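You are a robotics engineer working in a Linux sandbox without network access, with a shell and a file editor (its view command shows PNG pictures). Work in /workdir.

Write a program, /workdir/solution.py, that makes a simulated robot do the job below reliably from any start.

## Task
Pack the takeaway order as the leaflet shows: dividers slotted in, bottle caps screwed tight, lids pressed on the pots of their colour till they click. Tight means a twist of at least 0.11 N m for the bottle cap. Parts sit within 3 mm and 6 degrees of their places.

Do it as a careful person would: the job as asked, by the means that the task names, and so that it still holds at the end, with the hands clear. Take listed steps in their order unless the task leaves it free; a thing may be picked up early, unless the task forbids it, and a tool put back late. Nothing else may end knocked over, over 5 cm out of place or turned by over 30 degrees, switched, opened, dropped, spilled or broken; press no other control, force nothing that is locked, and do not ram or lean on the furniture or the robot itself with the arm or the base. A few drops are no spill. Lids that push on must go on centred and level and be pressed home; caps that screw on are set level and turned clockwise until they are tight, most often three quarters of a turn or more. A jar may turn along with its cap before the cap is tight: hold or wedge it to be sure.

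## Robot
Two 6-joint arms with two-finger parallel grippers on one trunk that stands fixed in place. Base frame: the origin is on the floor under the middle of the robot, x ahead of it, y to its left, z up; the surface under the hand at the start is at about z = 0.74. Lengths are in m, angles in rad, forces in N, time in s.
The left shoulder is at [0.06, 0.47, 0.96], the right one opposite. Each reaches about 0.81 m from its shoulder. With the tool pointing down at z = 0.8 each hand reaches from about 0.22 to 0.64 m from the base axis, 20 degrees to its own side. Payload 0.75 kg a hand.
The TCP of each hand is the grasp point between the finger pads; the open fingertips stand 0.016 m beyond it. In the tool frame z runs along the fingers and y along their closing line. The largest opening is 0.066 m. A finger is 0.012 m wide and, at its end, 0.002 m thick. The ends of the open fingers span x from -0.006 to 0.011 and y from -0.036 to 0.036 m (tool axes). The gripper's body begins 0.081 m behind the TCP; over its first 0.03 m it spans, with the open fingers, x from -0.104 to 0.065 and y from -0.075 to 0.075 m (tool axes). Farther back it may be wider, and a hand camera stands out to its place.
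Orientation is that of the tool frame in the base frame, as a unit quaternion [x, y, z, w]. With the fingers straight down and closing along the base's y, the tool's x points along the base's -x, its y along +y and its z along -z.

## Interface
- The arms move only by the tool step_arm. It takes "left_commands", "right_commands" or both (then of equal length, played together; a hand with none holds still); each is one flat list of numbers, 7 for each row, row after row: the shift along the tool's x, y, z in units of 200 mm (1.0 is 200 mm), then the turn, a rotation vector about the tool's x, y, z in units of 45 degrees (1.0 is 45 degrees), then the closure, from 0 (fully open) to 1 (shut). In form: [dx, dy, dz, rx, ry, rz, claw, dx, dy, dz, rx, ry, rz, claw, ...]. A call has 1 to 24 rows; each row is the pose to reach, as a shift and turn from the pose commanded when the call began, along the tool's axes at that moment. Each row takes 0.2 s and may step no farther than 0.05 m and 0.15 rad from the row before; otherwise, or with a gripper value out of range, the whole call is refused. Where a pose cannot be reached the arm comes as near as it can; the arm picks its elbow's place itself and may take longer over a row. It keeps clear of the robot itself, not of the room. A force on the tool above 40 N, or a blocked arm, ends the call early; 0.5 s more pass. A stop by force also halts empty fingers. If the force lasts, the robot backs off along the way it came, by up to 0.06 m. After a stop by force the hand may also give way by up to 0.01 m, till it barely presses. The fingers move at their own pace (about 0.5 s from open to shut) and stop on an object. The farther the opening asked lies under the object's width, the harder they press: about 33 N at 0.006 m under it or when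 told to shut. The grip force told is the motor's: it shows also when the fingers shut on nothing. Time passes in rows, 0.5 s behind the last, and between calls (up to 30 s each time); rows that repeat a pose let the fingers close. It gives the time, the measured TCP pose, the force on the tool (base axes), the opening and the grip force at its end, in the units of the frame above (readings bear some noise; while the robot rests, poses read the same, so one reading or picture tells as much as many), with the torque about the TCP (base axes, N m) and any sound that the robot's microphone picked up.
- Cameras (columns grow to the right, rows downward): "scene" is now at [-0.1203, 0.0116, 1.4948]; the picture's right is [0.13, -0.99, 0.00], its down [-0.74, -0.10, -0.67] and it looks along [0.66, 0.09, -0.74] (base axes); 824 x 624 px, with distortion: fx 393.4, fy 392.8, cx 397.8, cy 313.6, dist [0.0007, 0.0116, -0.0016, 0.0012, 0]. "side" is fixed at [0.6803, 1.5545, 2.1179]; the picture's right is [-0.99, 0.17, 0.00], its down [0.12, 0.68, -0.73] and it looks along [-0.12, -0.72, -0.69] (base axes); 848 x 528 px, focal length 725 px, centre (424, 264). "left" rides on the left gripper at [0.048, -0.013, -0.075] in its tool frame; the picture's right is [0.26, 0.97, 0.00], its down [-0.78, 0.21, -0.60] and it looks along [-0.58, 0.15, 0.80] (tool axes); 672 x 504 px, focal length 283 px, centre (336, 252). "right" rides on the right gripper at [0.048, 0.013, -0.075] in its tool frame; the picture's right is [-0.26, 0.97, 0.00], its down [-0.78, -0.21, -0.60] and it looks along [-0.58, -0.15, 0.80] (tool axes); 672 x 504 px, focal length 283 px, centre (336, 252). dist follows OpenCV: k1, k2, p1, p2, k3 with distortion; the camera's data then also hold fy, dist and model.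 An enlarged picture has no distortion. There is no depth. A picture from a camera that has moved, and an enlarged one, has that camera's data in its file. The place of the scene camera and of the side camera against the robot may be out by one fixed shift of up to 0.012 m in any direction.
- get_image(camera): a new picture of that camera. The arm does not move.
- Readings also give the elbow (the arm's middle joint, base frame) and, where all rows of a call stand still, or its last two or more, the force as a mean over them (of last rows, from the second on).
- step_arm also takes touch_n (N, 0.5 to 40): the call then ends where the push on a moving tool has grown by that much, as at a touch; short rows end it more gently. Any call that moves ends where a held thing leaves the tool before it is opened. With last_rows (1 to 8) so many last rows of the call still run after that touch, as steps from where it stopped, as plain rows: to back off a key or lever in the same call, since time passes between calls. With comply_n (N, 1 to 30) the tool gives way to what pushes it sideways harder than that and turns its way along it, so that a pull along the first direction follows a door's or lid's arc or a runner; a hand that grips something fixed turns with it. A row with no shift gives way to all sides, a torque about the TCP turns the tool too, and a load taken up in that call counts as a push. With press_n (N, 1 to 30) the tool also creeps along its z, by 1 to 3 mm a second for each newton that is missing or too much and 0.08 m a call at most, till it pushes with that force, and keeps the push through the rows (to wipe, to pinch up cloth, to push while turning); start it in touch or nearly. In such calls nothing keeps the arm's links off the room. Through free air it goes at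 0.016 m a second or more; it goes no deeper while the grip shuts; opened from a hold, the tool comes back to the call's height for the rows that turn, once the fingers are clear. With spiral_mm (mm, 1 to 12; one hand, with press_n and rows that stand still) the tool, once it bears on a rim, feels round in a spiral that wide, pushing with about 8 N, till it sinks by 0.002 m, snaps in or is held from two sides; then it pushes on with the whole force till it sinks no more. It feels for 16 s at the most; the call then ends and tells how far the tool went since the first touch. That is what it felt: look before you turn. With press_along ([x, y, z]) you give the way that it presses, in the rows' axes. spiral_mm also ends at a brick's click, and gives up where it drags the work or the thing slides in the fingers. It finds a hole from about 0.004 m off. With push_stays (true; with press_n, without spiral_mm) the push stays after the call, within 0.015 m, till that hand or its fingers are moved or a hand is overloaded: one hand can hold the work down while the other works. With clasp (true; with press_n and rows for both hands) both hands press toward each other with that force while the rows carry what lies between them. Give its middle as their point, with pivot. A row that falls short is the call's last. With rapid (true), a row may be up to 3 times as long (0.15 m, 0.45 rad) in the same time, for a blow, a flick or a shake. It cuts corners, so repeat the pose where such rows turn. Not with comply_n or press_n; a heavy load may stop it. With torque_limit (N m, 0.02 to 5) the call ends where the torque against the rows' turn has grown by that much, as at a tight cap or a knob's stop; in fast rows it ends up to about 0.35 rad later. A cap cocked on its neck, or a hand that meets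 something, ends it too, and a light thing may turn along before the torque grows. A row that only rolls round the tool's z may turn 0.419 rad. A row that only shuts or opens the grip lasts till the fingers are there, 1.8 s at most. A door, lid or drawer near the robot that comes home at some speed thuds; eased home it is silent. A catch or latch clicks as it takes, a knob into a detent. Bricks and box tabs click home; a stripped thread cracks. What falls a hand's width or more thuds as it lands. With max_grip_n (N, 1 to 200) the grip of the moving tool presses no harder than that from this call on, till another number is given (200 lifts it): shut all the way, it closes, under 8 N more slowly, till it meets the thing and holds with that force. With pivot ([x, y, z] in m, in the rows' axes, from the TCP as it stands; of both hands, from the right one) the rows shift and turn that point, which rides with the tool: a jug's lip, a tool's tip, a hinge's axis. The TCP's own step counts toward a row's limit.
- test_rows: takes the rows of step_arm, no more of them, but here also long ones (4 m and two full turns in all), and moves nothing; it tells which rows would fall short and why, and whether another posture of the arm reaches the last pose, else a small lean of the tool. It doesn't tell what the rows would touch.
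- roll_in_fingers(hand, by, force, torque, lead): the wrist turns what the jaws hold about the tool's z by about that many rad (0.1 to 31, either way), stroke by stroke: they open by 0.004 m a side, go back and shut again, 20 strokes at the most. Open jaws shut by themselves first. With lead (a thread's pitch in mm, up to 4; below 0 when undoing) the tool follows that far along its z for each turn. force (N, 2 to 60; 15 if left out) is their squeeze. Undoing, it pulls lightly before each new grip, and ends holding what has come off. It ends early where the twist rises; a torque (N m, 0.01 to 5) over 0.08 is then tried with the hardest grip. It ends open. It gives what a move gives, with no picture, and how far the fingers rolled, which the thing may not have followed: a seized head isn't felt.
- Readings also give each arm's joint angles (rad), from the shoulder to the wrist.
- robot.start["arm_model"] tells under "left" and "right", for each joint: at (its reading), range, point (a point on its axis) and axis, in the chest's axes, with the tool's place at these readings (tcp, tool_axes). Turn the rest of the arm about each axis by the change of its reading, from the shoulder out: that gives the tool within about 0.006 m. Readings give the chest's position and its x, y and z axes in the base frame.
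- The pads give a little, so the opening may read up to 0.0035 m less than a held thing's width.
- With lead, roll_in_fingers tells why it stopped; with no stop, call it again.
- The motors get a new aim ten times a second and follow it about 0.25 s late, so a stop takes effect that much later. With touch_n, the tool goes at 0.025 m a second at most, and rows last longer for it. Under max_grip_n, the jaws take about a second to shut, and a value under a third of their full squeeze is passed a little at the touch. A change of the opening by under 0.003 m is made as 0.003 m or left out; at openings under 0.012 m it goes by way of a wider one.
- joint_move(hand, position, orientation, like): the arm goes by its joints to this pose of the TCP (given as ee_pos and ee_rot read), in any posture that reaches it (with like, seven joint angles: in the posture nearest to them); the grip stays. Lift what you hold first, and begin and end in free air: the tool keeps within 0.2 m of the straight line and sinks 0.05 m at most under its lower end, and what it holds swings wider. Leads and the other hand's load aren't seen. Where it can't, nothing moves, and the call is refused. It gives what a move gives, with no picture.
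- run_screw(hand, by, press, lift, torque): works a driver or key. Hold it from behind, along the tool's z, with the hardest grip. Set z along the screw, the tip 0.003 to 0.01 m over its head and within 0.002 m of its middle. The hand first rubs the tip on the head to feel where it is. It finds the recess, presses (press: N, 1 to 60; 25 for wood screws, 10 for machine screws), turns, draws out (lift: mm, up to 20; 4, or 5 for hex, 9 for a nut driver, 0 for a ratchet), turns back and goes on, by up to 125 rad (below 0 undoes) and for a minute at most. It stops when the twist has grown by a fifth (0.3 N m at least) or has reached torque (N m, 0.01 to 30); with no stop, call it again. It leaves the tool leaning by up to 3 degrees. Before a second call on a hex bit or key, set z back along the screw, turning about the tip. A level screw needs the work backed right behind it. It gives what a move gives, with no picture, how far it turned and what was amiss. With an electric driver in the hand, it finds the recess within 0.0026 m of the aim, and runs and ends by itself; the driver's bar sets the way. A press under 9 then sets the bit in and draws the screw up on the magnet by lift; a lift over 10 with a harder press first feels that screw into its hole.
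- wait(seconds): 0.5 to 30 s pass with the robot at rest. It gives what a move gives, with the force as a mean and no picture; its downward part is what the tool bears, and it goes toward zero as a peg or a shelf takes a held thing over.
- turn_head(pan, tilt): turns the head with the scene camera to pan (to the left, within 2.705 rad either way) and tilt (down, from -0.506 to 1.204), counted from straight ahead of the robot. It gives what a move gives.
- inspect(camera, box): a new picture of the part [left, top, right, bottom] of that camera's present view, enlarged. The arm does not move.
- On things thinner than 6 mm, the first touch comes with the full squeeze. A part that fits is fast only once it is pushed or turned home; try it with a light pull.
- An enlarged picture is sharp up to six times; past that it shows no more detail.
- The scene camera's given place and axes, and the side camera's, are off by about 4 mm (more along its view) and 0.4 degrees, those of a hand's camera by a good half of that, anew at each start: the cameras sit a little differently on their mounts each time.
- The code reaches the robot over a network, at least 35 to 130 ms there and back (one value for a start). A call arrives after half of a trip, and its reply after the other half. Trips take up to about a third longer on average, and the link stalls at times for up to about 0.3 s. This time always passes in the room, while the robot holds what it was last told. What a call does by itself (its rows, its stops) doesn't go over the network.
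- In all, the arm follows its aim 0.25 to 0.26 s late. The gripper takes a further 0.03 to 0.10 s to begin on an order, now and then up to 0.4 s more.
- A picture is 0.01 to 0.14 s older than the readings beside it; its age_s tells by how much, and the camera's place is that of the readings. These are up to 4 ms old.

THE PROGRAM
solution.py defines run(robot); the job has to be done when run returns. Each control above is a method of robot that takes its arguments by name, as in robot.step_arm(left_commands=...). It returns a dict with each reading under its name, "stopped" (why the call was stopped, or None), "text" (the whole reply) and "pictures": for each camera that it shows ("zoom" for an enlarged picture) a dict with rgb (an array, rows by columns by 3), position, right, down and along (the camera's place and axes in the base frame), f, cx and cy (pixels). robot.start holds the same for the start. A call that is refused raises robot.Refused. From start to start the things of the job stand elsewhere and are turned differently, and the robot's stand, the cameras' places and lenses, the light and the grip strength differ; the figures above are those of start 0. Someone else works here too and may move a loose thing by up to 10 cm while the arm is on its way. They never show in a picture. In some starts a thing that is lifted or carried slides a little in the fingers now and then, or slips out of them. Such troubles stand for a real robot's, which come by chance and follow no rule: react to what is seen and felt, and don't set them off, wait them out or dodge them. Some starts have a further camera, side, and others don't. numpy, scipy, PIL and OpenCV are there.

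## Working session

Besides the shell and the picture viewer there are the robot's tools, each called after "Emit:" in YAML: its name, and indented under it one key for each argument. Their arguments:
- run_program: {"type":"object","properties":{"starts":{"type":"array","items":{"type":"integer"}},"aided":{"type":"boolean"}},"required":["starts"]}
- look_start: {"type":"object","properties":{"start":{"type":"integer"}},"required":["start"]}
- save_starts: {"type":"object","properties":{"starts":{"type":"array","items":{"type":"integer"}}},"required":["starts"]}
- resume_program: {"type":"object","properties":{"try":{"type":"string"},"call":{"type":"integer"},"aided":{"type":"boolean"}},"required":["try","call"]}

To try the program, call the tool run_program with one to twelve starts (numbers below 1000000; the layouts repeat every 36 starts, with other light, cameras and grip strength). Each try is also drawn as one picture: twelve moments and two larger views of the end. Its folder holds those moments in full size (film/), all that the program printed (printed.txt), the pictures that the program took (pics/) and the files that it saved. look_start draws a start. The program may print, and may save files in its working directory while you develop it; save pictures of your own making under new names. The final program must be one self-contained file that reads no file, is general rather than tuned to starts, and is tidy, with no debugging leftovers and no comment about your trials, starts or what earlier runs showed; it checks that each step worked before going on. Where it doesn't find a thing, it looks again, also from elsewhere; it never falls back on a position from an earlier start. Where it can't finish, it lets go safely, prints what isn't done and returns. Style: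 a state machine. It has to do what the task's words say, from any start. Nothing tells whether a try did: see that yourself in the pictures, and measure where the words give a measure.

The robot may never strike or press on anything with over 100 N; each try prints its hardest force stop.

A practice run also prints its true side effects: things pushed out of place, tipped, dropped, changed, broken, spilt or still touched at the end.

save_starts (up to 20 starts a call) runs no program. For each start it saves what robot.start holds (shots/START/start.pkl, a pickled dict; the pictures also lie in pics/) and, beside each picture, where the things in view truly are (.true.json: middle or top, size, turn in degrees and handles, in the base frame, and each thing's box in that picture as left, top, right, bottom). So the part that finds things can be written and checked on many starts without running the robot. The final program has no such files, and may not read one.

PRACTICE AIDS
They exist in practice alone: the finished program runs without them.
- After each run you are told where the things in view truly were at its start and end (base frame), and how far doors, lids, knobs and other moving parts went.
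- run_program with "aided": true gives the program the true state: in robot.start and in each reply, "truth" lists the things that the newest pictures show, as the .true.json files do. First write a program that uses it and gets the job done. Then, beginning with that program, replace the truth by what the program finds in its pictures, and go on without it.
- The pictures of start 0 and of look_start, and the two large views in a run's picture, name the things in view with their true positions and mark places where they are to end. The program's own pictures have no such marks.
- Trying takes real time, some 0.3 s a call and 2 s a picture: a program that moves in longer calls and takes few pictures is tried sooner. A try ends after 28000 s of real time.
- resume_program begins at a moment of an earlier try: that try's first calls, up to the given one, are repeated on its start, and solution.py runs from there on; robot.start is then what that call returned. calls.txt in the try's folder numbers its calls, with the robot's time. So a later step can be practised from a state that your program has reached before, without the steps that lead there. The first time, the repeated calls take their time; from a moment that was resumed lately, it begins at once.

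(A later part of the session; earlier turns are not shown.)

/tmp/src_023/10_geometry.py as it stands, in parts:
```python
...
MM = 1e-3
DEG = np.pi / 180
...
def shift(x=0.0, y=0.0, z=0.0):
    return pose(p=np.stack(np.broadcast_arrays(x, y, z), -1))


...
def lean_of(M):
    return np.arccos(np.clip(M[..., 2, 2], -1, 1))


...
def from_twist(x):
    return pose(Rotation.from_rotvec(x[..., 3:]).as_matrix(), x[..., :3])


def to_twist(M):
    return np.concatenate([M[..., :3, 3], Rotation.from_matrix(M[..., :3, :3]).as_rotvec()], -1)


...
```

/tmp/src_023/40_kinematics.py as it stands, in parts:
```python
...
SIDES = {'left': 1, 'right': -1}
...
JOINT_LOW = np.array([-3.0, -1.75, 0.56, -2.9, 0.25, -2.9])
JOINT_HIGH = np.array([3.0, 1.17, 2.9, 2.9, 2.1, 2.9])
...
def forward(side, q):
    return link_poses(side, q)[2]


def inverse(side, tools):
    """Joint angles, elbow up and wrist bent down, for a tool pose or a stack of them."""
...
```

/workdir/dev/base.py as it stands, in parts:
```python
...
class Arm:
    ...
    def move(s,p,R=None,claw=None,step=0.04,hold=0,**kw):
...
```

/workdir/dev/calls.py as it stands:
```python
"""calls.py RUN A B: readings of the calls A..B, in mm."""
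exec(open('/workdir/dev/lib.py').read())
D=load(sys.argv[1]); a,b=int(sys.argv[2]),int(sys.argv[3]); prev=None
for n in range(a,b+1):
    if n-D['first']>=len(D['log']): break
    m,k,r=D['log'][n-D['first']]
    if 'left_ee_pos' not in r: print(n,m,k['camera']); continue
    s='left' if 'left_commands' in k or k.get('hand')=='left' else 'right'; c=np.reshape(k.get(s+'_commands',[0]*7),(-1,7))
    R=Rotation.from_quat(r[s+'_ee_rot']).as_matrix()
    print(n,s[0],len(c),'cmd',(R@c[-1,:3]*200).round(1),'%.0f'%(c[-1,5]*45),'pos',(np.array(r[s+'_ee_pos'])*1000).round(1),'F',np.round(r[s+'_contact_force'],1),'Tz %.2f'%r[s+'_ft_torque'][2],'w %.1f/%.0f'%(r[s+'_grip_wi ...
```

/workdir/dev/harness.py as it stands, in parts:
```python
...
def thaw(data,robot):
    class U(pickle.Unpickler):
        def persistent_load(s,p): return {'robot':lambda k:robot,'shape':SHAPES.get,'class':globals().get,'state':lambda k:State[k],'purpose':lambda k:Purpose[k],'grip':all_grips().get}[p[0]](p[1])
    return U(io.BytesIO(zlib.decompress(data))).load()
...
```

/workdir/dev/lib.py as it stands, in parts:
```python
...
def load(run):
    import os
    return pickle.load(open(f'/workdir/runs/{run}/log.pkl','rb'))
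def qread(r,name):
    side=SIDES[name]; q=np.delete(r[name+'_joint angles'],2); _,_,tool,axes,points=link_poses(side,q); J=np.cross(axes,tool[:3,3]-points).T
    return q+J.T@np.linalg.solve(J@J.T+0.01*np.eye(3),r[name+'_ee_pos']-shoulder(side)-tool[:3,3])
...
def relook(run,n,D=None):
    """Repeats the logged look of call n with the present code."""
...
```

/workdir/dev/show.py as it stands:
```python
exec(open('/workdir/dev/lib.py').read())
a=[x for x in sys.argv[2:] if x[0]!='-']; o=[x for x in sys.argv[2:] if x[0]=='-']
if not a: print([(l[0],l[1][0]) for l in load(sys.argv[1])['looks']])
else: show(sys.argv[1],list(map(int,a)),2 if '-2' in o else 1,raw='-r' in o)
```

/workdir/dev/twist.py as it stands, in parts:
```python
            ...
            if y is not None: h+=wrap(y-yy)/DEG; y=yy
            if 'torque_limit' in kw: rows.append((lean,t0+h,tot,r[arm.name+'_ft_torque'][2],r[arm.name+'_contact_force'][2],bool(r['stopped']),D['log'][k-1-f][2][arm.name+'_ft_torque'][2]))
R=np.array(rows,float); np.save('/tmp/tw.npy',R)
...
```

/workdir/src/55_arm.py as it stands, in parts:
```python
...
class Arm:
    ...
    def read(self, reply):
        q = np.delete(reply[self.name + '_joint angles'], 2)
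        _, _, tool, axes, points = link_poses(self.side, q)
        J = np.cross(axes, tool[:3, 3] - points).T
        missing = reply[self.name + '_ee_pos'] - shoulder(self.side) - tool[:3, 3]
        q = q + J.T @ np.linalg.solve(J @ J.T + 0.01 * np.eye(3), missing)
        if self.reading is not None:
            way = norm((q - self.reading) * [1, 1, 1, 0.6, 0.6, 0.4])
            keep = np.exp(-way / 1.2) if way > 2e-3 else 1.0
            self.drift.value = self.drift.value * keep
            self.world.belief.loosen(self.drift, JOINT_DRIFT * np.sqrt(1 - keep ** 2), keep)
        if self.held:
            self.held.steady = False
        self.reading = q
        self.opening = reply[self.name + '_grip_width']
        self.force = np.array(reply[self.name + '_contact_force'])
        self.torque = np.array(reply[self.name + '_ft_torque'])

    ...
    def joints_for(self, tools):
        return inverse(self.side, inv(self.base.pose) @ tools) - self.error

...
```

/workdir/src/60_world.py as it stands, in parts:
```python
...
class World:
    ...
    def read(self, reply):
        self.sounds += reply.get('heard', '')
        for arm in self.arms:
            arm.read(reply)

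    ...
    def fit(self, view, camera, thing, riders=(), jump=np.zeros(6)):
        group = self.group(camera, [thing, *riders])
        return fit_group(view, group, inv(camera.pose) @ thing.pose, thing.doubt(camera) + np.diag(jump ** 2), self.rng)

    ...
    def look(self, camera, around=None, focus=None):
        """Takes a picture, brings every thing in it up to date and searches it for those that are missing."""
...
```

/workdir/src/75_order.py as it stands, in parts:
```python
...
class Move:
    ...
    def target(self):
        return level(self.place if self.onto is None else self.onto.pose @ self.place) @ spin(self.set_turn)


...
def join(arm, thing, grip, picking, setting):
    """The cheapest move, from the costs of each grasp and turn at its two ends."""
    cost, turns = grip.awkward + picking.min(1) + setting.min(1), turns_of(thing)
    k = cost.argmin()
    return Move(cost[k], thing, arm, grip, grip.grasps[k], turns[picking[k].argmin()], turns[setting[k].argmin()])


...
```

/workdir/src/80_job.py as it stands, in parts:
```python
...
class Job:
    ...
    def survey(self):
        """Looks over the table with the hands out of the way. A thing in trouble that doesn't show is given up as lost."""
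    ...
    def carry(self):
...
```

View /tmp/a.png

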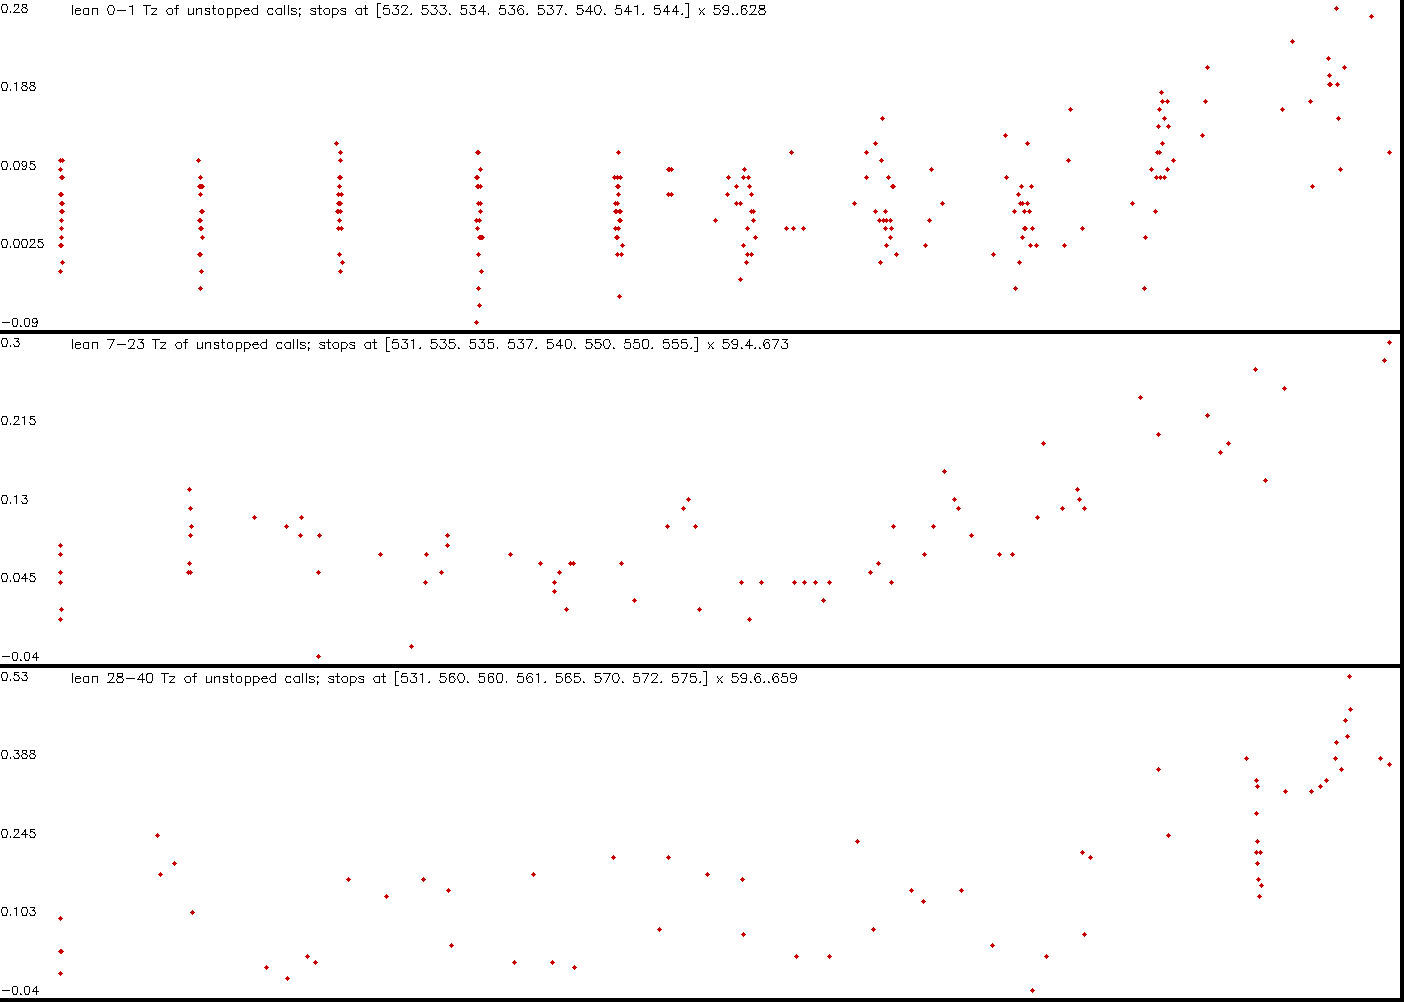

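```bash
cd /workdir; export OMP_NUM_THREADS=1 OPENBLAS_NUM_THREADS=1; grep -n -B12 -A6 -m1 TROUBLE runs/026_start44/notes.txt; python3 dev/calls.py 026_start44 160 195 | cut -c1-220; python3 - <<'E'
exec(open('/workdir/dev/lib.py').read())
D=load('026_start44')
for k in range(165,193):
    n,kw,r=D['log'][k]
    if n=='step_arm':
        s='left' if 'left_commands' in kw else 'right'; print(k,s,r[s+'_joint angles'],np.array(r[s+'_elbow']),[l for l in r['text'].split('\n') if not re.match('left_|right_|chest|head|clock',l)])
E
```

```text
27- 120  154.4 APPROACH toast  fit 102/107
28- 126  162.4 GRIP toast open 27.7 inhand [ 0.7  0.  -1.2 -0.3  1.9  0.7] fit 71/87
29- 135  172.8 CARRY toast err [ 2.4  1.9 46.7  0.2 -0.5 -0.1] fit 59/85
30- 147  185.6 SET toast err [ 1.6  0.6  1.3  0.1 -0.4 -0.1] fit 59/85
31- 149  188.1 RELEASE toast  fit 59/85
32- 150  188.1 CHECK toast err [-0.   0.9  0.7  0.2  0.1 -0.2] fit 100/103
33- 150  188.1 CHOOSE toast TIP left span 0 cost 20.0 lean 43 off 16 RELAY
34- 157  205.4 APPROACH toast  fit 72/74
35- 161  211.0 GRIP toast open 48.6 inhand [-900.4  649.9  -99.1  -75.5 -121.1  -36.8] fit 73/75
36- 167  215.6 TIP toast open 28.9 fit 69/82
37- 167  215.6 CHOOSE toast BRING left span 0 cost 0.3 lean 11 off 12 
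38- 185  232.6 CARRY toast err [-30.5 -10.3  52.3   0.8  -3.9   0.2] fit 64/100
39: 192  248.4 TROUBLE
40- 192  248.4 SET toast err [-25.8 -10.6  47.7   1.1  -4.8   0. ] fit 64/100
41- 194  250.3 RECOVER toast  fit 64/100
42- 194  250.3 TROUBLE
43- 194  250.3 SURVEY toast  fit 64/100
44- 196  252.2 RECOVER toast  fit 64/100
45- 196  252.2 TROUBLE
160 l 6 cmd [ -0.3  -0.6 -35.8] -0 pos [765.9 353.4 810.2] F [2.6 0.2 5.1] Tz 0.07 w 65.7/0   
161 l 1 cmd [ 0. -0.  0.] 0 pos [765.5 353.4 807. ] F [-4.3  1.2  3.6] Tz 0.00 w 48.6/5  {'max_grip_n': 5} 
162 l 11 cmd [-36.4  17.9  16.5] -0 pos [754.8 358.1 808.1] F [2.  0.  0.2] Tz 0.06 w 29.6/5 stopped in row 4 (left hand): the held thing left the tool; the commanded pose is now the measured one  
163 l 1 cmd [-0.  0. -0.] 0 pos [754.2 358.2 807.6] F [-6.7  0.9  0. ] Tz -0.07 w 29.6/4   
164 l 3 cmd [ 3.1 -0.5 41.7] -0 pos [752.6 359.1 827.5] F [15.3 -3.1 -9.2] Tz 0.07 w 28.9/3   
165 get_image left
166 inspect scene
167 get_image left
168 l 4 cmd [-0.2  0.2 55.2] -0 pos [750.3 360.1 880.7] F [ 3.5 -0.2 -9.9] Tz -0.06 w 28.9/3   
169 l 24 cmd [ -89.2 -475.1  161.2] -25 pos [371.7  27.  886.7] F [ 1.7 -2.6  3.5] Tz 0.02 w 27.7/7   
170 l 1 cmd [-3.5 -2.8 -1.9] -0 pos [365.4  24.8 879.9] F [-13.8  20.2  -3. ] Tz -0.06 w 27.7/6   
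171 inspect scene
172 inspect right
173 get_image left
174 l 5 cmd [-24.   44.3 -12.6] 0 pos [356.9  45.6 863.7] F [-1.5  1.3  3.6] Tz 0.02 w 27.7/7   
175 inspect scene
176 inspect right
177 get_image left
178 l 2 cmd [-12.5  17.7  -9.2] 2 pos [349.6  51.7 870.7] F [-11.1  20.4   9.2] Tz -0.16 w 27.7/7   
179 inspect scene
180 inspect right
181 get_image left
182 l 3 cmd [-0.5  1.6 -1.7] 0 pos [348.6  55.6 863.6] F [-13.5  24.2   5.9] Tz -0.08 w 27.7/6   
183 inspect scene
184 inspect right
185 get_image left
186 l 6 cmd [-0.  -0.8 -3.3] 0 pos [349.5  53.6 869.1] F [-16.   27.8  11.3] Tz -0.15 w 27.7/6   
187 l 6 cmd [-0.3 -0.2  0. ] 0 pos [347.6  54.8 859.4] F [-3.   5.3  6.8] Tz 0.02 w 27.7/7   
188 l 6 cmd [-0.  0.  0.] -0 pos [347.6  55.  859.2] F [-4.1  7.2  7. ] Tz -0.02 w 27.7/6   
189 l 6 cmd [-0.  0.  0.] 0 pos [347.8  53.5 864.3] F [-10.2  16.8   9.3] Tz 0.01 w 27.7/7   
190 l 6 cmd [-0.  0.  0.] 0 pos [347.4  54.7 861.9] F [-15.1  26.1   8. ] Tz -0.05 w 27.7/7   
191 l 6 cmd [-0.  0.  0.] -0 pos [347.2  55.2 859. ] F [-4.   5.9  7. ] Tz 0.08 w 27.7/7   
192 l 12 cmd [  0.9  -1.7 -11. ] -0 pos [348.6  51.9 859.6] F [-3.5  7.5  0.4] Tz -0.01 w 27.7/7 stopped in row 12 (left hand): the force on the tool passed its limit at 40 N (the readings are from after the stop); the c
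193 l 1 cmd [-0. -0. -0.] -0 pos [348.7  51.8 861.1] F [-7.4 13.8 -0.1] Tz -0.06 w 27.7/7   {'stops so far': '1, the hardest at 40 N'}
194 l 1 cmd [0. 0. 0.] 0 pos [348.8  51.8 861.3] F [-8.3 13.3  0.7] Tz -0.06 w 27.7/7   {'stops so far': '1, the hardest at 40 N'}
195 l 1 cmd [-0. -0.  0.] -0 pos [348.8  51.7 861.4] F [-7.3 12.1  0.8] Tz -0.04 w 27.7/7   {'stops so far': '1, the hardest at 40 N'}
168 left [0.178, 0.897, 0.0, 0.929, -0.131, 0.562, -1.525] [0.3271 0.4221 1.1008] ["left joints allow a turn about the tool's z of: [1.396, -4.538]"]
169 left [0.995, 0.874, 0.0, 0.775, -0.101, 1.625, -0.271] [0.2059 0.2449 1.107 ] ["left joints allow a turn about the tool's z of: [2.793, -3.316]"]
170 left [0.995, 0.892, 0.0, 0.761, -0.07, 1.639, -0.262] [0.208  0.2429 1.1019] ["left joints allow a turn about the tool's z of: [2.793, -3.316]"]
174 left [1.012, 1.227, 0.0, 0.216, -0.157, 2.126, -0.293] [0.2198 0.214  1.0049] ['left hand out of reach, approached as far as the arm can: row 4 (row 4: joint 2 at its end (1 is at the shoulder); short by 0.008 m and 0.052 rad)', "left joints allow a turn about the tool's z of: [2.618, -3.316]"]
178 left [1.028, 1.201, 0.0, 0.264, -0.195, 2.154, -0.321] [0.2161 0.2121 1.0129] ['left hand out of reach, approached as far as the arm can: row 2 (row 2: joint 2 at its end (1 is at the shoulder); short by 0.008 m and 0.052 rad)', "left joints allow a turn about the tool's z of: [2.618, -3.316]"]
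182 left [1.028, 1.194, 0.0, 0.311, -0.199, 2.14, -0.321] [0.215  0.212  1.0151] ["left joints allow a turn about the tool's z of: [2.618, -3.316]"]
186 left [1.03, 1.194, 0.0, 0.286, -0.201, 2.147, -0.319] [0.215  0.212  1.0151] ["left joints allow a turn about the tool's z of: [2.618, -3.316]"]
187 left [1.031, 1.199, 0.0, 0.314, -0.201, 2.133, -0.323] [0.2151 0.2121 1.0141] ["left joints allow a turn about the tool's z of: [2.618, -3.316]"]
188 left [1.031, 1.197, 0.0, 0.318, -0.202, 2.131, -0.323] [0.2139 0.2122 1.0139] ["left joints allow a turn about the tool's z of: [2.618, -3.316]"]
189 left [1.031, 1.194, 0.0, 0.304, -0.199, 2.138, -0.318] [0.214  0.2119 1.015 ] ["left joints allow a turn about the tool's z of: [2.618, -3.316]"]
190 left [1.031, 1.194, 0.0, 0.314, -0.201, 2.136, -0.319] [0.214  0.2119 1.015 ] ["left joints allow a turn about the tool's z of: [2.618, -3.316]"]
191 left [1.031, 1.197, 0.0, 0.319, -0.199, 2.131, -0.318] [0.2141 0.2119 1.0141] ["left joints allow a turn about the tool's z of: [2.618, -3.316]"]
192 left [1.031, 1.194, 0.0, 0.318, -0.195, 2.117, -0.314] [0.2141 0.212  1.015 ] ["left joints allow a turn about the tool's z of: [2.618, -3.316]", 'stops so far: 1, the hardest at 40 N', 'stopped in row 12 (left hand): the force on the tool passed its limit at 40 N (the readings are from after the stop); the commanded pose is now the measured one']
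```

```bash
cd /workdir; export OMP_NUM_THREADS=1 OPENBLAS_NUM_THREADS=1; python3 - <<'E'
exec(open('/workdir/dev/lib.py').read())
D=load('026_start44')
for n,st,data in D['marks']:
    if 160<=n<=186:
        j=thaw(data,None); m=j.move
        if m: print(n,st,'inhand vs grasp',(to_twist(m.grasp@m.thing.local)/np.repeat([MM,DEG],3)).round(1) if m.arm.held else '', 'grasp',(to_twist(m.grasp)/np.repeat([MM,DEG],3)).round(1), m.arm.joints_for(m.target@m.grasp), m.arm.joints_for(m.target@inv(m.thing.local)))
for n in (165,166,167,171,172,173,175,176,177,179,181):
    job,cam,around,pic,tr=relook('026_start44',n,D); w=job.world; t=job.move.thing; w.look(cam,around)
    T=[x for x in tr if 'toast' in x['name'] and norm(np.array(x['centre'])-carry(t.pose,[0,0,.04]))<.06]
    print(n,cam.name,t.fit and (t.fit.matched,t.fit.expected),(to_twist(inv(t.local))/np.repeat([MM,DEG],3)).round(1),T and ((carry(t.pose,[0,0,.04])-T[0]['centre'])/MM).round(1),T and (T[0]['tilt'],round(lean_of(t.pose)/DEG)))
E
python3 dev/show.py 026_start44 165 167 173 177 175 171
```

```text
161 TIP inhand vs grasp  grasp [  22.4   -5.7   64.6    6.4 -157.5  -60.4] [ 0.1851  1.0715  0.8408 -0.1658  0.4547 -1.489 ] [-0.1831  2.0204  0.1971  3.1422  2.1957  0.2636]
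167 CHOOSE inhand vs grasp [ 2.7 43.4 12.4 41.4  0.8  1.3] grasp [  22.4   -5.7   64.6    6.4 -157.5  -60.4] [ 0.1853  1.0701  0.8385 -0.1653  0.4529 -1.4888] [ 0.2097  1.3023  0.1953 -0.1806  1.5661 -1.6877]
167 CARRY inhand vs grasp [-0.  0.  0. -0.  0.  0.] grasp [  18.2   -2.5   72.    -1.3 -169.2   -1. ] [ 0.9909  0.9495  0.8624 -0.0673  1.4707 -0.256 ] [ 0.9909  0.9495  0.8624 -0.0673  1.4707 -0.256 ]
185 SET inhand vs grasp [ 23.8  -0.5  -1.4   1.4 -25.9  -0.7] grasp [  18.2   -2.5   72.    -1.3 -169.2   -1. ] [ 0.9938  0.9025  0.9571 -0.0704  1.4164 -0.2833] [ 1.0322  1.3516  0.1971 -0.2099  2.1625 -0.3263]
165 left (67, 81) [  18.1   -2.7   72.1   -1.4 -169.2   -1. ] [ 9.9 -1.5 -1.4] (37, 41)
166 scene (15, 24) [  18.1   -2.5   72.2   -1.3 -169.2   -1.1] [ 8.8 -1.2 -3.7] (37, 40)
167 left (69, 82) [  18.2   -2.5   72.    -1.3 -169.2   -1. ] [ 8.7 -1.1 -3.6] (37, 40)
171 scene (94, 100) [  26.9   -0.4   67.6   -0.9 -143.7    1.3] [8.1 2.2 0.1] (25, 25)
172 right (27, 37) [  27.2   -0.8   68.    -0.8 -143.7    1. ] [ 8.2  2.2 -0.4] (25, 25)
173 left (72, 103) [  26.6   -0.5   69.2   -0.6 -143.6    0.9] [ 8.5  1.8 -0.7] (25, 25)
175 scene (104, 108) [  27.    -0.3   68.8   -0.6 -143.3    1.2] [ 9.2  1.6 -0.9] (9, 9)
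176 right (43, 74) [  27.    -0.2   68.5   -0.7 -143.3    1.2] [8.4 0.6 0. ] (9, 9)
177 left (66, 100) [  26.9   -0.2   68.5   -0.7 -143.3    1.2] [ 8.7  0.8 -0.6] (9, 9)
179 scene (104, 108) [  27.    -0.2   68.4   -0.7 -143.2    1.3] [ 7.8  1.8 -0.8] (6, 5)
181 left (54, 100) [  27.1   -0.2   68.5   -0.7 -143.3    1.3] [ 7.7  1.6 -0.5] (6, 6)
165 toat:67/81 missing []
167 toat:69/82 missing []
173 carr:91/93 rack:47/59 lonr:80/84 shor:78/88 shor:67/71 yeld:38/40 gred:33/33 toat:72/103 missing []
177 carr:57/58 rack:36/41 lonr:47/49 shor:57/62 shor:39/41 toat:66/100 capp:62/62 missing []
175 carr:67/67 rack:29/38 lonr:24/30 shor:33/38 bote:90/112 bote:64/67 toat:35/35 toat:104/108 missing []
171 carr:108/112 rack:34/48 lonr:22/29 shor:48/61 shor:22/27 toat:94/100 capp:69/69 missing []
```

View /tmp/a.png

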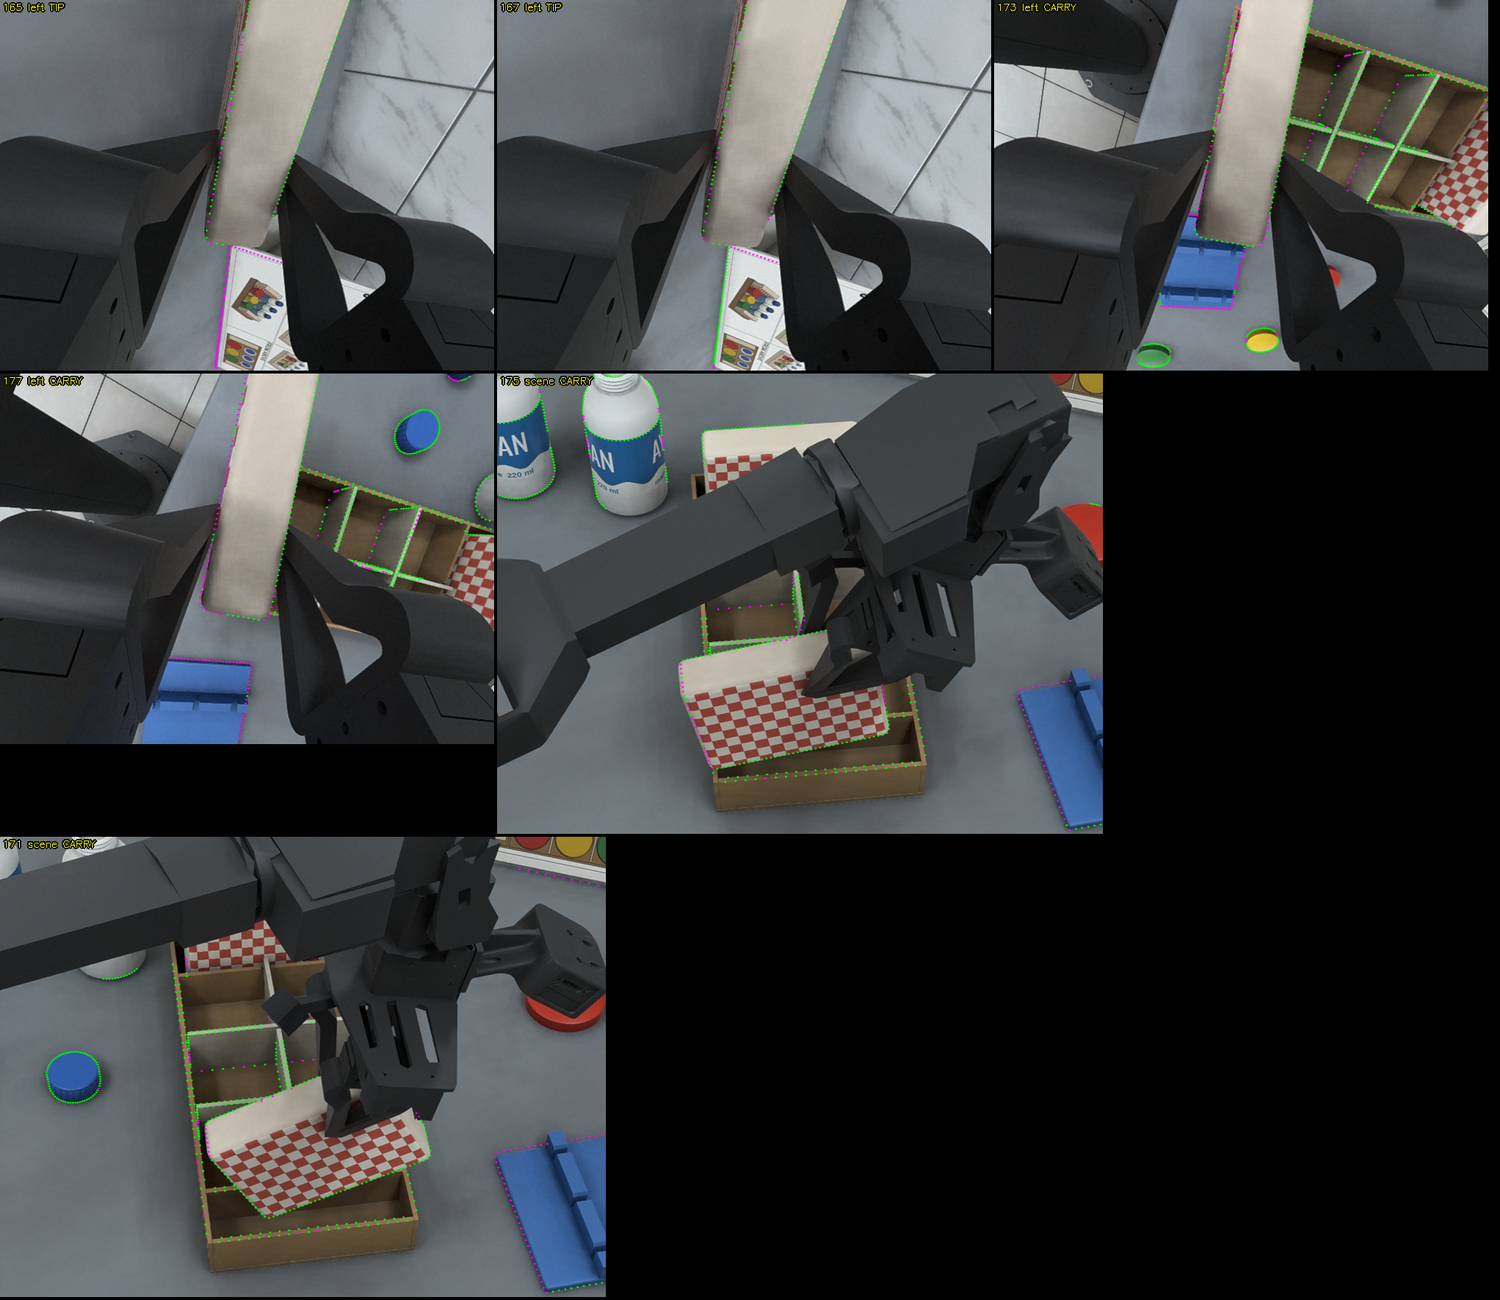

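```bash
cd /workdir; export OMP_NUM_THREADS=1 OPENBLAS_NUM_THREADS=1; cat runs/026_start51/printed.txt; grep -n -B12 -A22 -m1 TROUBLE runs/026_start51/notes.txt; python3 - <<'E'
exec(open('/workdir/dev/lib.py').read())
import glob,os
for run in sorted(os.path.basename(p) for p in glob.glob('runs/02[0-9]_start*')):
    try: D=load(run)
    except Exception: continue
    out=[]
    for k,(n,kw,r) in enumerate(D['log']):
        if n=='step_arm':
            s='left' if 'left_commands' in kw else 'right'; q=np.delete(r[s+'_joint angles'],2)
            bad=np.flatnonzero((q<JOINT_LOW-0.005)|(q>JOINT_HIGH+0.005)); odd=[l for l in r['text'].split('\n') if 'reach' in l or 'clear' in l]
            st=[m[1] for m in D['marks'] if m[0]<k+D['first']][-1]
            if len(bad) or odd: out.append('%d:%s:%s%s'%(k+D['first'],st[:5],','.join('q%d=%.2f'%(b,q[b]) for b in bad),'!' if odd else ''))
    if out: print(run,len(out),' '.join(out[:14]))
E
```

```text
carry: the bottle does not show in the fingers
survey: stopped in row 3 (left hand): the force on the tool passed its limit at 40 N (the readings are from after the stop); the commanded pose is now the measured one
survey: stopped in row 3 (left hand): the force on the tool passed its limit at 40 N (the readings are from after the stop); the commanded pose is now the measured one
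survey: stopped in row 3 (left hand): the force on the tool passed its limit at 40 N (the readings are from after the stop); the commanded pose is now the measured one
carry: the bottle does not show in the fingers
carry: the bottle does not show in the fingers
carry: the bottle does not show in the fingers
carry: the bottle does not show in the fingers
carry: the bottle does not show in the fingers
true lr1.4 sr0.6 sr0.8/y14 tt0.2 tt0.2
calls 349 clock 419.5 done 5
50- 210  237.9 RELEASE toast  fit 80/89
51- 211  237.9 CHECK toast err [-2.2  0.4  0.8 -0.   0.5  0.1] fit 84/86
52- 211  237.9 CHOOSE toast BRING left span 0 cost 1.0 lean 15 off 0 
53- 217  253.0 APPROACH toast  fit 95/98
54- 223  260.1 GRIP toast open 27.7 inhand [ 2.   0.4 -1.1  0.2 -0.2 -0. ] fit 65/104
55- 232  270.9 CARRY toast err [ 2.4  0.1 49.2  0.3 -0.2 -0.2] fit 68/102
56- 237  277.4 SET toast err [-0.2  0.4  2.5  0.1 -0.1  0.1] fit 68/102
57- 239  279.6 RELEASE toast  fit 68/102
58- 240  279.6 CHECK toast err [-0.8  0.3  0.4  0.2  0.6  0.2] fit 101/101
59- 240  279.6 CHOOSE bottle BRING left span 0 cost 3.1 lean 36 off 0 
60- 245  286.8 APPROACH bottle  fit 29/36
61- 252  294.1 GRIP bottle open 53.4 inhand [-1.3  0.3 -0.7  0.1  0.1 -0. ] fit 35/36
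62: 258  301.4 TROUBLE
63- 258  301.4 CARRY bottle err [ 3.   1.5 50.8  0.1 -0.8  0.1] fit 46/112
64- 260  303.7 RECOVER bottle  fit 46/112
65- 261  304.8 TROUBLE
66- 261  304.8 SURVEY bottle  fit 46/112
67- 263  306.4 RECOVER bottle  fit 46/112
68- 264  307.6 TROUBLE
69- 264  307.6 SURVEY bottle  fit 46/112
70- 266  309.1 RECOVER bottle  fit 46/112
71- 267  310.3 TROUBLE
72- 267  310.3 SURVEY bottle  fit 46/112
73- 269  311.9 RECOVER bottle  fit 46/112
74- 278  319.4 SURVEY bottle  fit 29/43
75- 278  319.4 ARRANGE bottle  fit 29/43
76- 278  319.4 CHOOSE bottle BRING left span 0 cost 0.5 lean 36 off 1 
77- 282  331.0 TROUBLE
78- 282  331.0 CARRY bottle err [ 0.8 -0.7 52.9 -0.2 -0.2 -0. ] fit 34/81
79- 284  333.4 RECOVER bottle  fit 34/81
80- 293  340.9 SURVEY bottle  fit 26/39
81- 293  340.9 ARRANGE bottle  fit 26/39
82- 293  340.9 CHOOSE bottle BRING left span 0 cost 0.4 lean 36 off 1 
83- 298  352.7 TROUBLE
84- 298  352.7 CARRY bottle err [ 0.   0.4 55.1  0.1 -0.5 -0. ] fit 41/82
021_start1 2 83:SET:q2=0.43 84:RECOV:q2=0.50
022_start12 3 274:GRIP:! 275:GRIP:! 284:CARRY:q2=0.55
022_start15 14 73:SET:q1=1.20,q2=0.45 77:SET:q1=1.22,q2=0.42! 78:SET:q1=1.22,q2=0.43 79:SET:q1=1.22,q2=0.43 80:SET:q1=1.22,q2=0.42 81:SET:q1=1.22,q2=0.43 82:SET:q1=1.22,q2=0.44! 83:SET:q1=1.21,q2=0.48! 84:SET:q1=1.19,q2=0.52 85:SET:q2=0.55 86:SET:q1=1.18,q2=0.53! 87:SET:q1=1.18,q2=0.54 88:SET:q1=1.18,q2=0.55 90:SET:!
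022_start16 17 75:SET:q1=1.23,q2=0.43 76:SET:q1=1.24,q2=0.33 77:SET:q1=1.24,q2=0.40! 78:SET:q1=1.22,q2=0.38 79:SET:q1=1.23,q2=0.39 80:SET:q1=1.23,q2=0.41 81:SET:q1=1.23,q2=0.41 82:SET:q1=1.23,q2=0.42! 83:SET:q1=1.23,q2=0.42 84:SET:q1=1.22,q2=0.45 85:SET:q1=1.21,q2=0.46 86:SET:q1=1.21,q2=0.47! 87:SET:q1=1.21,q2=0.47 88:SET:q1=1.20,q2=0.49
022_start2 2 96:SET:q1=1.23,q2=0.38 100:RECOV:q1=1.23,q2=0.39
022_start3 28 77:SET:q2=0.53 78:SET:q1=1.18,q2=0.47 79:SET:q1=1.18,q2=0.48 80:SET:q2=0.49 81:SET:q1=1.18,q2=0.46 82:SET:q2=0.49 83:SET:q2=0.52 84:SET:q2=0.51 85:SET:q2=0.50 86:SET:q1=1.18,q2=0.48 87:SET:q2=0.48 88:SET:q2=0.50 89:SET:q2=0.50 93:SET:q1=1.25,q2=0.33
022_start8 2 126:SET:q1=1.19,q2=0.43! 127:RECOV:q1=1.19,q2=0.43
023_start8 2 122:CARRY:q2=0.55 124:SET:q2=0.55
026_start44 26 174:CARRY:q1=1.23,q2=0.22,q4=2.13! 178:CARRY:q1=1.20,q2=0.26,q4=2.15! 182:CARRY:q1=1.19,q2=0.31,q4=2.14 186:SET:q1=1.19,q2=0.29,q4=2.15 187:SET:q1=1.20,q2=0.31,q4=2.13 188:SET:q1=1.20,q2=0.32,q4=2.13 189:SET:q1=1.19,q2=0.30,q4=2.14 190:SET:q1=1.19,q2=0.31,q4=2.14 191:SET:q1=1.20,q2=0.32,q4=2.13 192:SET:q1=1.19,q2=0.32,q4=2.12 193:RECOV:q1=1.19,q2=0.31,q4=2.12 194:RECOV:q1=1.19,q2=0.31,q4=2.12 195:RECOV:q1=1.19,q2=0.31,q4=2.12 196:RECOV:q1=1.19,q2=0.31,q4=2.12
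026_start51 3 257:CARRY:q2=0.53 259:RECOV:q2=0.49 260:RECOV:q2=0.49
```

```bash
cd /workdir; export OMP_NUM_THREADS=1 OPENBLAS_NUM_THREADS=1; python3 dev/calls.py 026_start51 250 272 | cut -c1-150; python3 - <<'E'
exec(open('/workdir/dev/lib.py').read())
D=load('026_start51')
for n,st,data in D['marks']:
    if 240<=n<=267:
        j=thaw(data,None); m=j.move
        if m and m.arm.held: print(n,st,'inhand vs grasp',(to_twist(m.grasp@m.thing.local)/np.repeat([MM,DEG],3)).round(1), m.arm.joints_for(m.target@m.grasp), m.arm.joints_for(shift(z=.048)@m.target@inv(m.thing.local)),m.arm.reading)
        if n==260 and st=='SURVEY':
            class Stop(Exception): pass
            def fol(q,**k): print(np.round(q,3)); raise Stop
            m.arm.follow=fol
            try: j.survey()
            except Stop: pass
for k in range(253,268):
    n,kw,r=D['log'][k]
    if n=='step_arm':
        s='left' if 'left_commands' in kw else 'right'; print(k,s,r[s+'_joint angles'],np.reshape(kw[s+'_commands'],(-1,7))[:4,:6].round(3).tolist() if k in(261,264) else '')
E
```

```text
250 l 1 cmd [ 0. -0.  0.] 0 pos [643.6 126.  819.3] F [-5.4  3.3  3.4] Tz 0.02 w 53.4/23  {'max_grip_n': 25} 
251 l 3 cmd [ 5.1 -3.6 53.8] 0 pos [639.2 127.2 840. ] F [  2.5  -0.9 -10.7] Tz 0.02 w 53.4/22   
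252 get_image left
253 l 12 cmd [-143.6 -112.9   54.9] 14 pos [538.6 -23.3 919.9] F [-1.9  1.8  0.8] Tz -0.02 w 53.4/22   
254 get_image left
255 l 6 cmd [  6.2   1.4 -47.3] -1 pos [545.5 -24.5 878.2] F [0.3 0.  0.5] Tz -0.02 w 53.4/22   
256 get_image left
257 l 1 cmd [-0.8 -7.4  6. ] 1 pos [545.1 -27.6 877.5] F [-19.2  20.1  -3.2] Tz 0.01 w 53.4/22   
258 get_image left
259 l 2 cmd [1.3 0.3 7.9] -0 pos [546.1 -29.5 883.8] F [ 2.8 -3.   0.9] Tz -0.01 w 53.4/22   
260 l 1 cmd [-0. -0.  0.] -0 pos [546.1 -29.5 883.7] F [ 4.1 -3.7  0.7] Tz -0.06 w 53.4/22   
261 l 3 cmd [-9.9  9.2 47.1] 0 pos [538.8 -23.7 867. ] F [-17.8  16.2  -4.5] Tz 0.02 w 53.4/23 stopped in row 3 (left hand): the force on the tool pas
262 l 1 cmd [-0.  0. -0.] -0 pos [539.  -23.7 867.5] F [-19.6  18.4  -3.4] Tz 0.01 w 53.4/23   {'stops so far': '1, the hardest at 40 N'}
263 l 1 cmd [ 0. -0. -0.] 0 pos [539.  -23.7 867.6] F [-18.6  18.5  -3.4] Tz 0.03 w 53.4/22   {'stops so far': '1, the hardest at 40 N'}
264 l 3 cmd [-6.   6.3 51.2] 0 pos [531.6 -16.5 863.8] F [-17.7  17.4  -2. ] Tz 0.03 w 53.4/22 stopped in row 3 (left hand): the force on the tool pas
265 l 1 cmd [ 0. -0.  0.] 0 pos [531.8 -16.7 864.1] F [-18.7  17.1  -1.6] Tz 0.00 w 53.4/23   {'stops so far': '2, the hardest at 40 N'}
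266 l 1 cmd [-0. -0.  0.] 0 pos [531.9 -16.7 864.2] F [-17.   17.1  -1.2] Tz -0.01 w 53.4/23   {'stops so far': '2, the hardest at 40 N'}
267 l 3 cmd [-3.2  3.3 46.4] 0 pos [528.4 -12.8 865.3] F [-11.1  10.1  -0.5] Tz 0.02 w 53.4/23 stopped in row 3 (left hand): the force on the tool pas
268 l 1 cmd [-0.  0.  0.] -0 pos [528.3 -12.9 864.5] F [-14.   12.5  -1.5] Tz 0.03 w 53.4/23   {'stops so far': '3, the hardest at 40 N'}
269 l 1 cmd [-0. -0.  0.] 0 pos [528.3 -12.9 864.4] F [-13.9  13.3  -0.5] Tz 0.04 w 53.4/22   {'stops so far': '3, the hardest at 40 N'}
270 l 3 cmd [-1.9  1.9 46.4] 0 pos [524.2  -8.3 884.5] F [  2.1  -1.  -10.2] Tz 0.01 w 53.4/22   {'stops so far': '3, the hardest at 40 N'}
271 l 24 cmd [-204.8  468.9   73.5] -40 pos [707.9 465.6 964. ] F [21.1  1.  -2.1] Tz 0.05 w 53.4/23   {'stops so far': '3, the hardest at 40 N'}
272 l 1 cmd [-0.4  2.1  9.9] 0 pos [706.8 468.7 968. ] F [11.1  0.8 -7.4] Tz -0.02 w 53.4/22   {'stops so far': '3, the hardest at 40 N'}
252 CARRY inhand vs grasp [-1.3  0.3 -0.7  0.1  0.1 -0. ] [ 0.7727  1.0118  0.8351  0.12    0.6893 -0.0742] [ 0.7721  0.9543  0.7821  0.117   0.7983 -0.0682] [ 0.5163  0.9223  0.9435  0.0958  0.6904 -0.038 ]
258 RECOVER inhand vs grasp [ 0.3  0.3 -2.4 -0.1 -4.3 -0. ] [ 0.7733  1.0093  0.8371  0.1202  0.6902 -0.0746] [ 0.7752  1.069   0.5194  0.1026  1.0232 -0.0545] [ 0.7731  1.0628  0.5275  0.103   1.0069 -0.056 ]
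260 SURVEY inhand vs grasp [ 0.3  0.3 -2.4 -0.1 -4.3 -0. ] [ 0.7733  1.0094  0.8372  0.1202  0.6902 -0.0746] [ 0.7752  1.0691  0.5194  0.1026  1.0231 -0.0545] [ 0.7732  1.0736  0.4877  0.1051  1.0298 -0.056 ]
[[ 0.773  1.035  0.529  0.105  1.027 -0.056]
 [ 0.773  0.973  0.587  0.105  1.031 -0.056]
 [ 0.773  0.943  0.611  0.105  1.037 -0.056]]
261 RECOVER inhand vs grasp [ 0.3  0.3 -2.4 -0.1 -4.3 -0. ] [ 0.7733  1.0094  0.8372  0.1202  0.69   -0.0747] [ 0.7752  1.0691  0.5195  0.1026  1.023  -0.0545] [ 0.7754  1.0512  0.5741  0.1031  1.0056 -0.059 ]
263 SURVEY inhand vs grasp [ 0.3  0.3 -2.4 -0.1 -4.3 -0. ] [ 0.7733  1.0094  0.8372  0.1202  0.69   -0.0747] [ 0.7752  1.0691  0.5195  0.1026  1.023  -0.0545] [ 0.7752  1.0513  0.572   0.103   1.0066 -0.059 ]
264 RECOVER inhand vs grasp [ 0.3  0.3 -2.4 -0.1 -4.3 -0. ] [ 0.7733  1.0094  0.8372  0.1202  0.69   -0.0747] [ 0.7752  1.0692  0.5195  0.1026  1.0229 -0.0545] [ 0.7748  1.0338  0.6044  0.103   1.0391 -0.056 ]
266 SURVEY inhand vs grasp [ 0.3  0.3 -2.4 -0.1 -4.3 -0. ] [ 0.7733  1.0094  0.8372  0.1202  0.69   -0.0747] [ 0.7752  1.0692  0.5195  0.1026  1.0229 -0.0545] [ 0.7747  1.0345  0.6024  0.103   1.0388 -0.056 ]
267 RECOVER inhand vs grasp [ 0.3  0.3 -2.4 -0.1 -4.3 -0. ] [ 0.7733  1.0095  0.8372  0.1202  0.69   -0.0747] [ 0.7752  1.0692  0.5195  0.1026  1.0229 -0.0545] [ 0.7742  1.0147  0.6325  0.1028  1.0452 -0.054 ]
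253 left [0.777, 0.922, 0.0, 0.681, 0.101, 0.944, -0.059] 
255 left [0.771, 0.96, 0.0, 0.756, 0.113, 0.808, -0.066] 
257 left [0.773, 1.065, 0.0, 0.527, 0.103, 1.005, -0.056] 
259 left [0.773, 1.075, 0.0, 0.487, 0.105, 1.03, -0.056] 
260 left [0.773, 1.075, 0.0, 0.487, 0.105, 1.028, -0.056] 
261 left [0.775, 1.052, 0.0, 0.574, 0.103, 1.005, -0.059] [[-0.034, -0.007, -0.085, -0.0, -0.015, 0.001], [-0.047, -0.017, -0.184, 0.0, -0.007, 0.001], [-0.057, -0.022, -0.237, 0.001, -0.007, 0.002]]
262 left [0.775, 1.052, 0.0, 0.572, 0.103, 1.005, -0.059] 
263 left [0.775, 1.052, 0.0, 0.571, 0.103, 1.005, -0.059] 
264 left [0.775, 1.035, 0.0, 0.604, 0.103, 1.038, -0.056] [[-0.032, -0.008, -0.088, 0.001, -0.007, 0.002], [-0.061, -0.019, -0.191, 0.003, -0.006, 0.001], [-0.077, -0.021, -0.247, -0.001, -0.006, 0.005]]
265 left [0.775, 1.035, 0.0, 0.602, 0.103, 1.037, -0.056] 
266 left [0.775, 1.037, 0.0, 0.602, 0.103, 1.037, -0.056] 
267 left [0.775, 1.016, 0.0, 0.632, 0.103, 1.044, -0.054] 
```

```bash
cd /workdir; export OMP_NUM_THREADS=1 OPENBLAS_NUM_THREADS=1; cat > /tmp/lowq.py <<'E'
exec(open('/workdir/dev/lib.py').read())
import glob,os
rows=[]; ends=[]
for run in sorted(os.path.basename(p) for p in glob.glob('/workdir/runs/02[0-9]_start*')):
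    try: D=load(run)
    except Exception: continue
    last={}
    for k,(n,kw,r) in enumerate(D['log']):
        if n=='step_arm':
            s='left' if 'left_commands' in kw else 'right'; side=SIDES[s]; c=np.reshape(kw[s+'_commands'],(-1,7)); q=qread(r,s)
            st=[m[1] for m in D['marks'] if m[0]<k+D['first']][-1]
            if s in last and st not in('SCREW','PRESS'):
                q0=last[s]; T=forward(side,q0)@from_twist(c[:,:6]*np.repeat([.2,np.pi/4],3)); Q=np.r_[[q0],inverse(side,T)]; d=np.diff(Q,axis=0)
                force='force' in (r['stopped'] or '')
                if min(q0[2],q[2])<0.9 or (Q[:,2].min()<0.7 and len(Q)>4):
                    if force: print(run,k,st,'q2 %.2f->%.2f'%(q0[2],q[2]),'dq1',d[:4,1].round(3),'dq2',d[:4,2].round(3),r['stopped'][:18],'w %.0f'%(r[s+'_grip_width']*1e3))
                    ends.append((q[2],norm(r[s+'_contact_force']),force))
                if q0[2]<0.75 and q[2]>q0[2]+0.03 and not force: rows.append((q0[2],d[:3,1].min(),d[:3,2].max(),r[s+'_grip_width']*1e3*(r[s+'_grip_force']>2),len(c),st))
            last[s]=q
rows.sort()
for x in rows[:40]: print('free q2 %.2f dq1 %.3f dq2 %.3f w %.0f n %d %s'%x)
E_=np.array(ends,float)
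for lo in np.arange(.3,.9,.05):
    s=E_[(E_[:,0]>=lo)&(E_[:,0]<lo+.05)]
    if len(s): print('q2 %.2f n %d maxF %.0f'%(lo,len(s),s[:,1].max()))
E
python3 /tmp/lowq.py
```

```text
021_start1 83 SET q2 0.82->0.43 dq1 [0.149 0.177] dq2 [-0.182 -0.328] stopped in row 2 ( w 2
022_start2 143 SET q2 0.67->0.66 dq1 [-0.002  0.011] dq2 [0. 0.] stopped in row 2 ( w 2
022_start3 137 SET q2 0.56->0.56 dq1 [-0.007  0.005  0.006  0.006] dq2 [-0.002  0.002  0.002  0.001] stopped in row 5 ( w 2
022_start8 126 SET q2 0.67->0.43 dq1 [ 0.12   0.076 -0.03 ] dq2 [-0.245 -0.157  0.002] stopped in row 3 ( w 2
026_start44 192 SET q2 0.32->0.32 dq1 [-0.045  0.008  0.006  0.008] dq2 [ 0.038 -0.011 -0.004 -0.005] stopped in row 12  w 28
026_start51 261 SURVEY q2 0.49->0.57 dq1 [-0.052 -0.062 -0.03 ] dq2 [0.047 0.058 0.024] stopped in row 3 ( w 53
026_start51 264 SURVEY q2 0.57->0.60 dq1 [-0.041 -0.046 -0.022] dq2 [0.021 0.018 0.005] stopped in row 3 ( w 53
026_start51 267 SURVEY q2 0.60->0.63 dq1 [-0.032 -0.031 -0.015] dq2 [ 0.011  0.004 -0.012] stopped in row 3 ( w 53
free q2 0.22 dq1 0.020 dq2 0.000 w 28 n 2 CARRY
free q2 0.26 dq1 -0.047 dq2 0.045 w 28 n 3 CARRY
free q2 0.30 dq1 -0.114 dq2 0.139 w 2 n 1 CARRY
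free q2 0.33 dq1 0.052 dq2 -0.027 w 2 n 1 SET
free q2 0.33 dq1 0.007 dq2 0.004 w 2 n 2 RECOVER
free q2 0.37 dq1 -0.077 dq2 0.096 w 2 n 4 SURVEY
free q2 0.39 dq1 -0.084 dq2 0.095 w 2 n 4 SURVEY
free q2 0.40 dq1 -0.022 dq2 0.057 w 2 n 2 SET
free q2 0.43 dq1 -0.079 dq2 0.091 w 2 n 3 SURVEY
free q2 0.43 dq1 -0.000 dq2 0.000 w 2 n 1 RECOVER
free q2 0.44 dq1 0.006 dq2 0.059 w 2 n 11 SET
free q2 0.46 dq1 -0.008 dq2 0.023 w 2 n 1 SET
free q2 0.48 dq1 -0.028 dq2 0.054 w 2 n 7 SET
free q2 0.50 dq1 -0.060 dq2 0.062 w 2 n 3 SURVEY
free q2 0.51 dq1 -0.061 dq2 0.048 w 2 n 5 SURVEY
free q2 0.52 dq1 -0.045 dq2 0.072 w 2 n 7 SET
free q2 0.55 dq1 -0.032 dq2 0.047 w 53 n 10 CARRY
free q2 0.55 dq1 -0.024 dq2 0.014 w 28 n 5 SET
free q2 0.56 dq1 -0.047 dq2 0.070 w 2 n 2 RECOVER
free q2 0.56 dq1 -0.045 dq2 0.027 w 2 n 4 SURVEY
free q2 0.56 dq1 -0.053 dq2 0.046 w 0 n 2 APPROACH
free q2 0.57 dq1 -0.054 dq2 0.048 w 0 n 2 APPROACH
free q2 0.57 dq1 -0.033 dq2 0.035 w 0 n 2 APPROACH
free q2 0.57 dq1 -0.030 dq2 0.038 w 58 n 10 CARRY
free q2 0.57 dq1 -0.040 dq2 0.071 w 51 n 4 CARRY
free q2 0.58 dq1 -0.039 dq2 0.032 w 53 n 1 SURVEY
free q2 0.58 dq1 -0.035 dq2 0.022 w 0 n 3 SURVEY
free q2 0.58 dq1 -0.015 dq2 0.020 w 0 n 24 APPROACH
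free q2 0.58 dq1 0.001 dq2 0.021 w 58 n 10 CARRY
free q2 0.58 dq1 -0.084 dq2 0.120 w 0 n 1 APPROACH
free q2 0.58 dq1 -0.030 dq2 0.039 w 53 n 8 CARRY
free q2 0.59 dq1 0.003 dq2 0.018 w 28 n 5 SET
free q2 0.59 dq1 0.007 dq2 0.041 w 0 n 1 APPROACH
free q2 0.59 dq1 -0.012 dq2 0.021 w 0 n 24 APPROACH
free q2 0.59 dq1 -0.030 dq2 0.040 w 53 n 8 CARRY
free q2 0.60 dq1 0.001 dq2 0.032 w 0 n 3 APPROACH
free q2 0.60 dq1 -0.044 dq2 0.026 w 0 n 2 APPROACH
free q2 0.60 dq1 -0.007 dq2 0.028 w 0 n 14 APPROACH
free q2 0.60 dq1 -0.030 dq2 0.042 w 53 n 10 CARRY
free q2 0.60 dq1 0.006 dq2 0.039 w 0 n 1 APPROACH
q2 0.30 n 25 maxF 31
q2 0.35 n 7 maxF 25
q2 0.40 n 16 maxF 23
q2 0.45 n 17 maxF 30
q2 0.50 n 23 maxF 35
q2 0.55 n 50 maxF 38
q2 0.60 n 256 maxF 35
q2 0.65 n 245 maxF 36
q2 0.70 n 217 maxF 33
q2 0.75 n 410 maxF 32
q2 0.80 n 689 maxF 33
q2 0.85 n 872 maxF 36
q2 0.90 n 124 maxF 30
```

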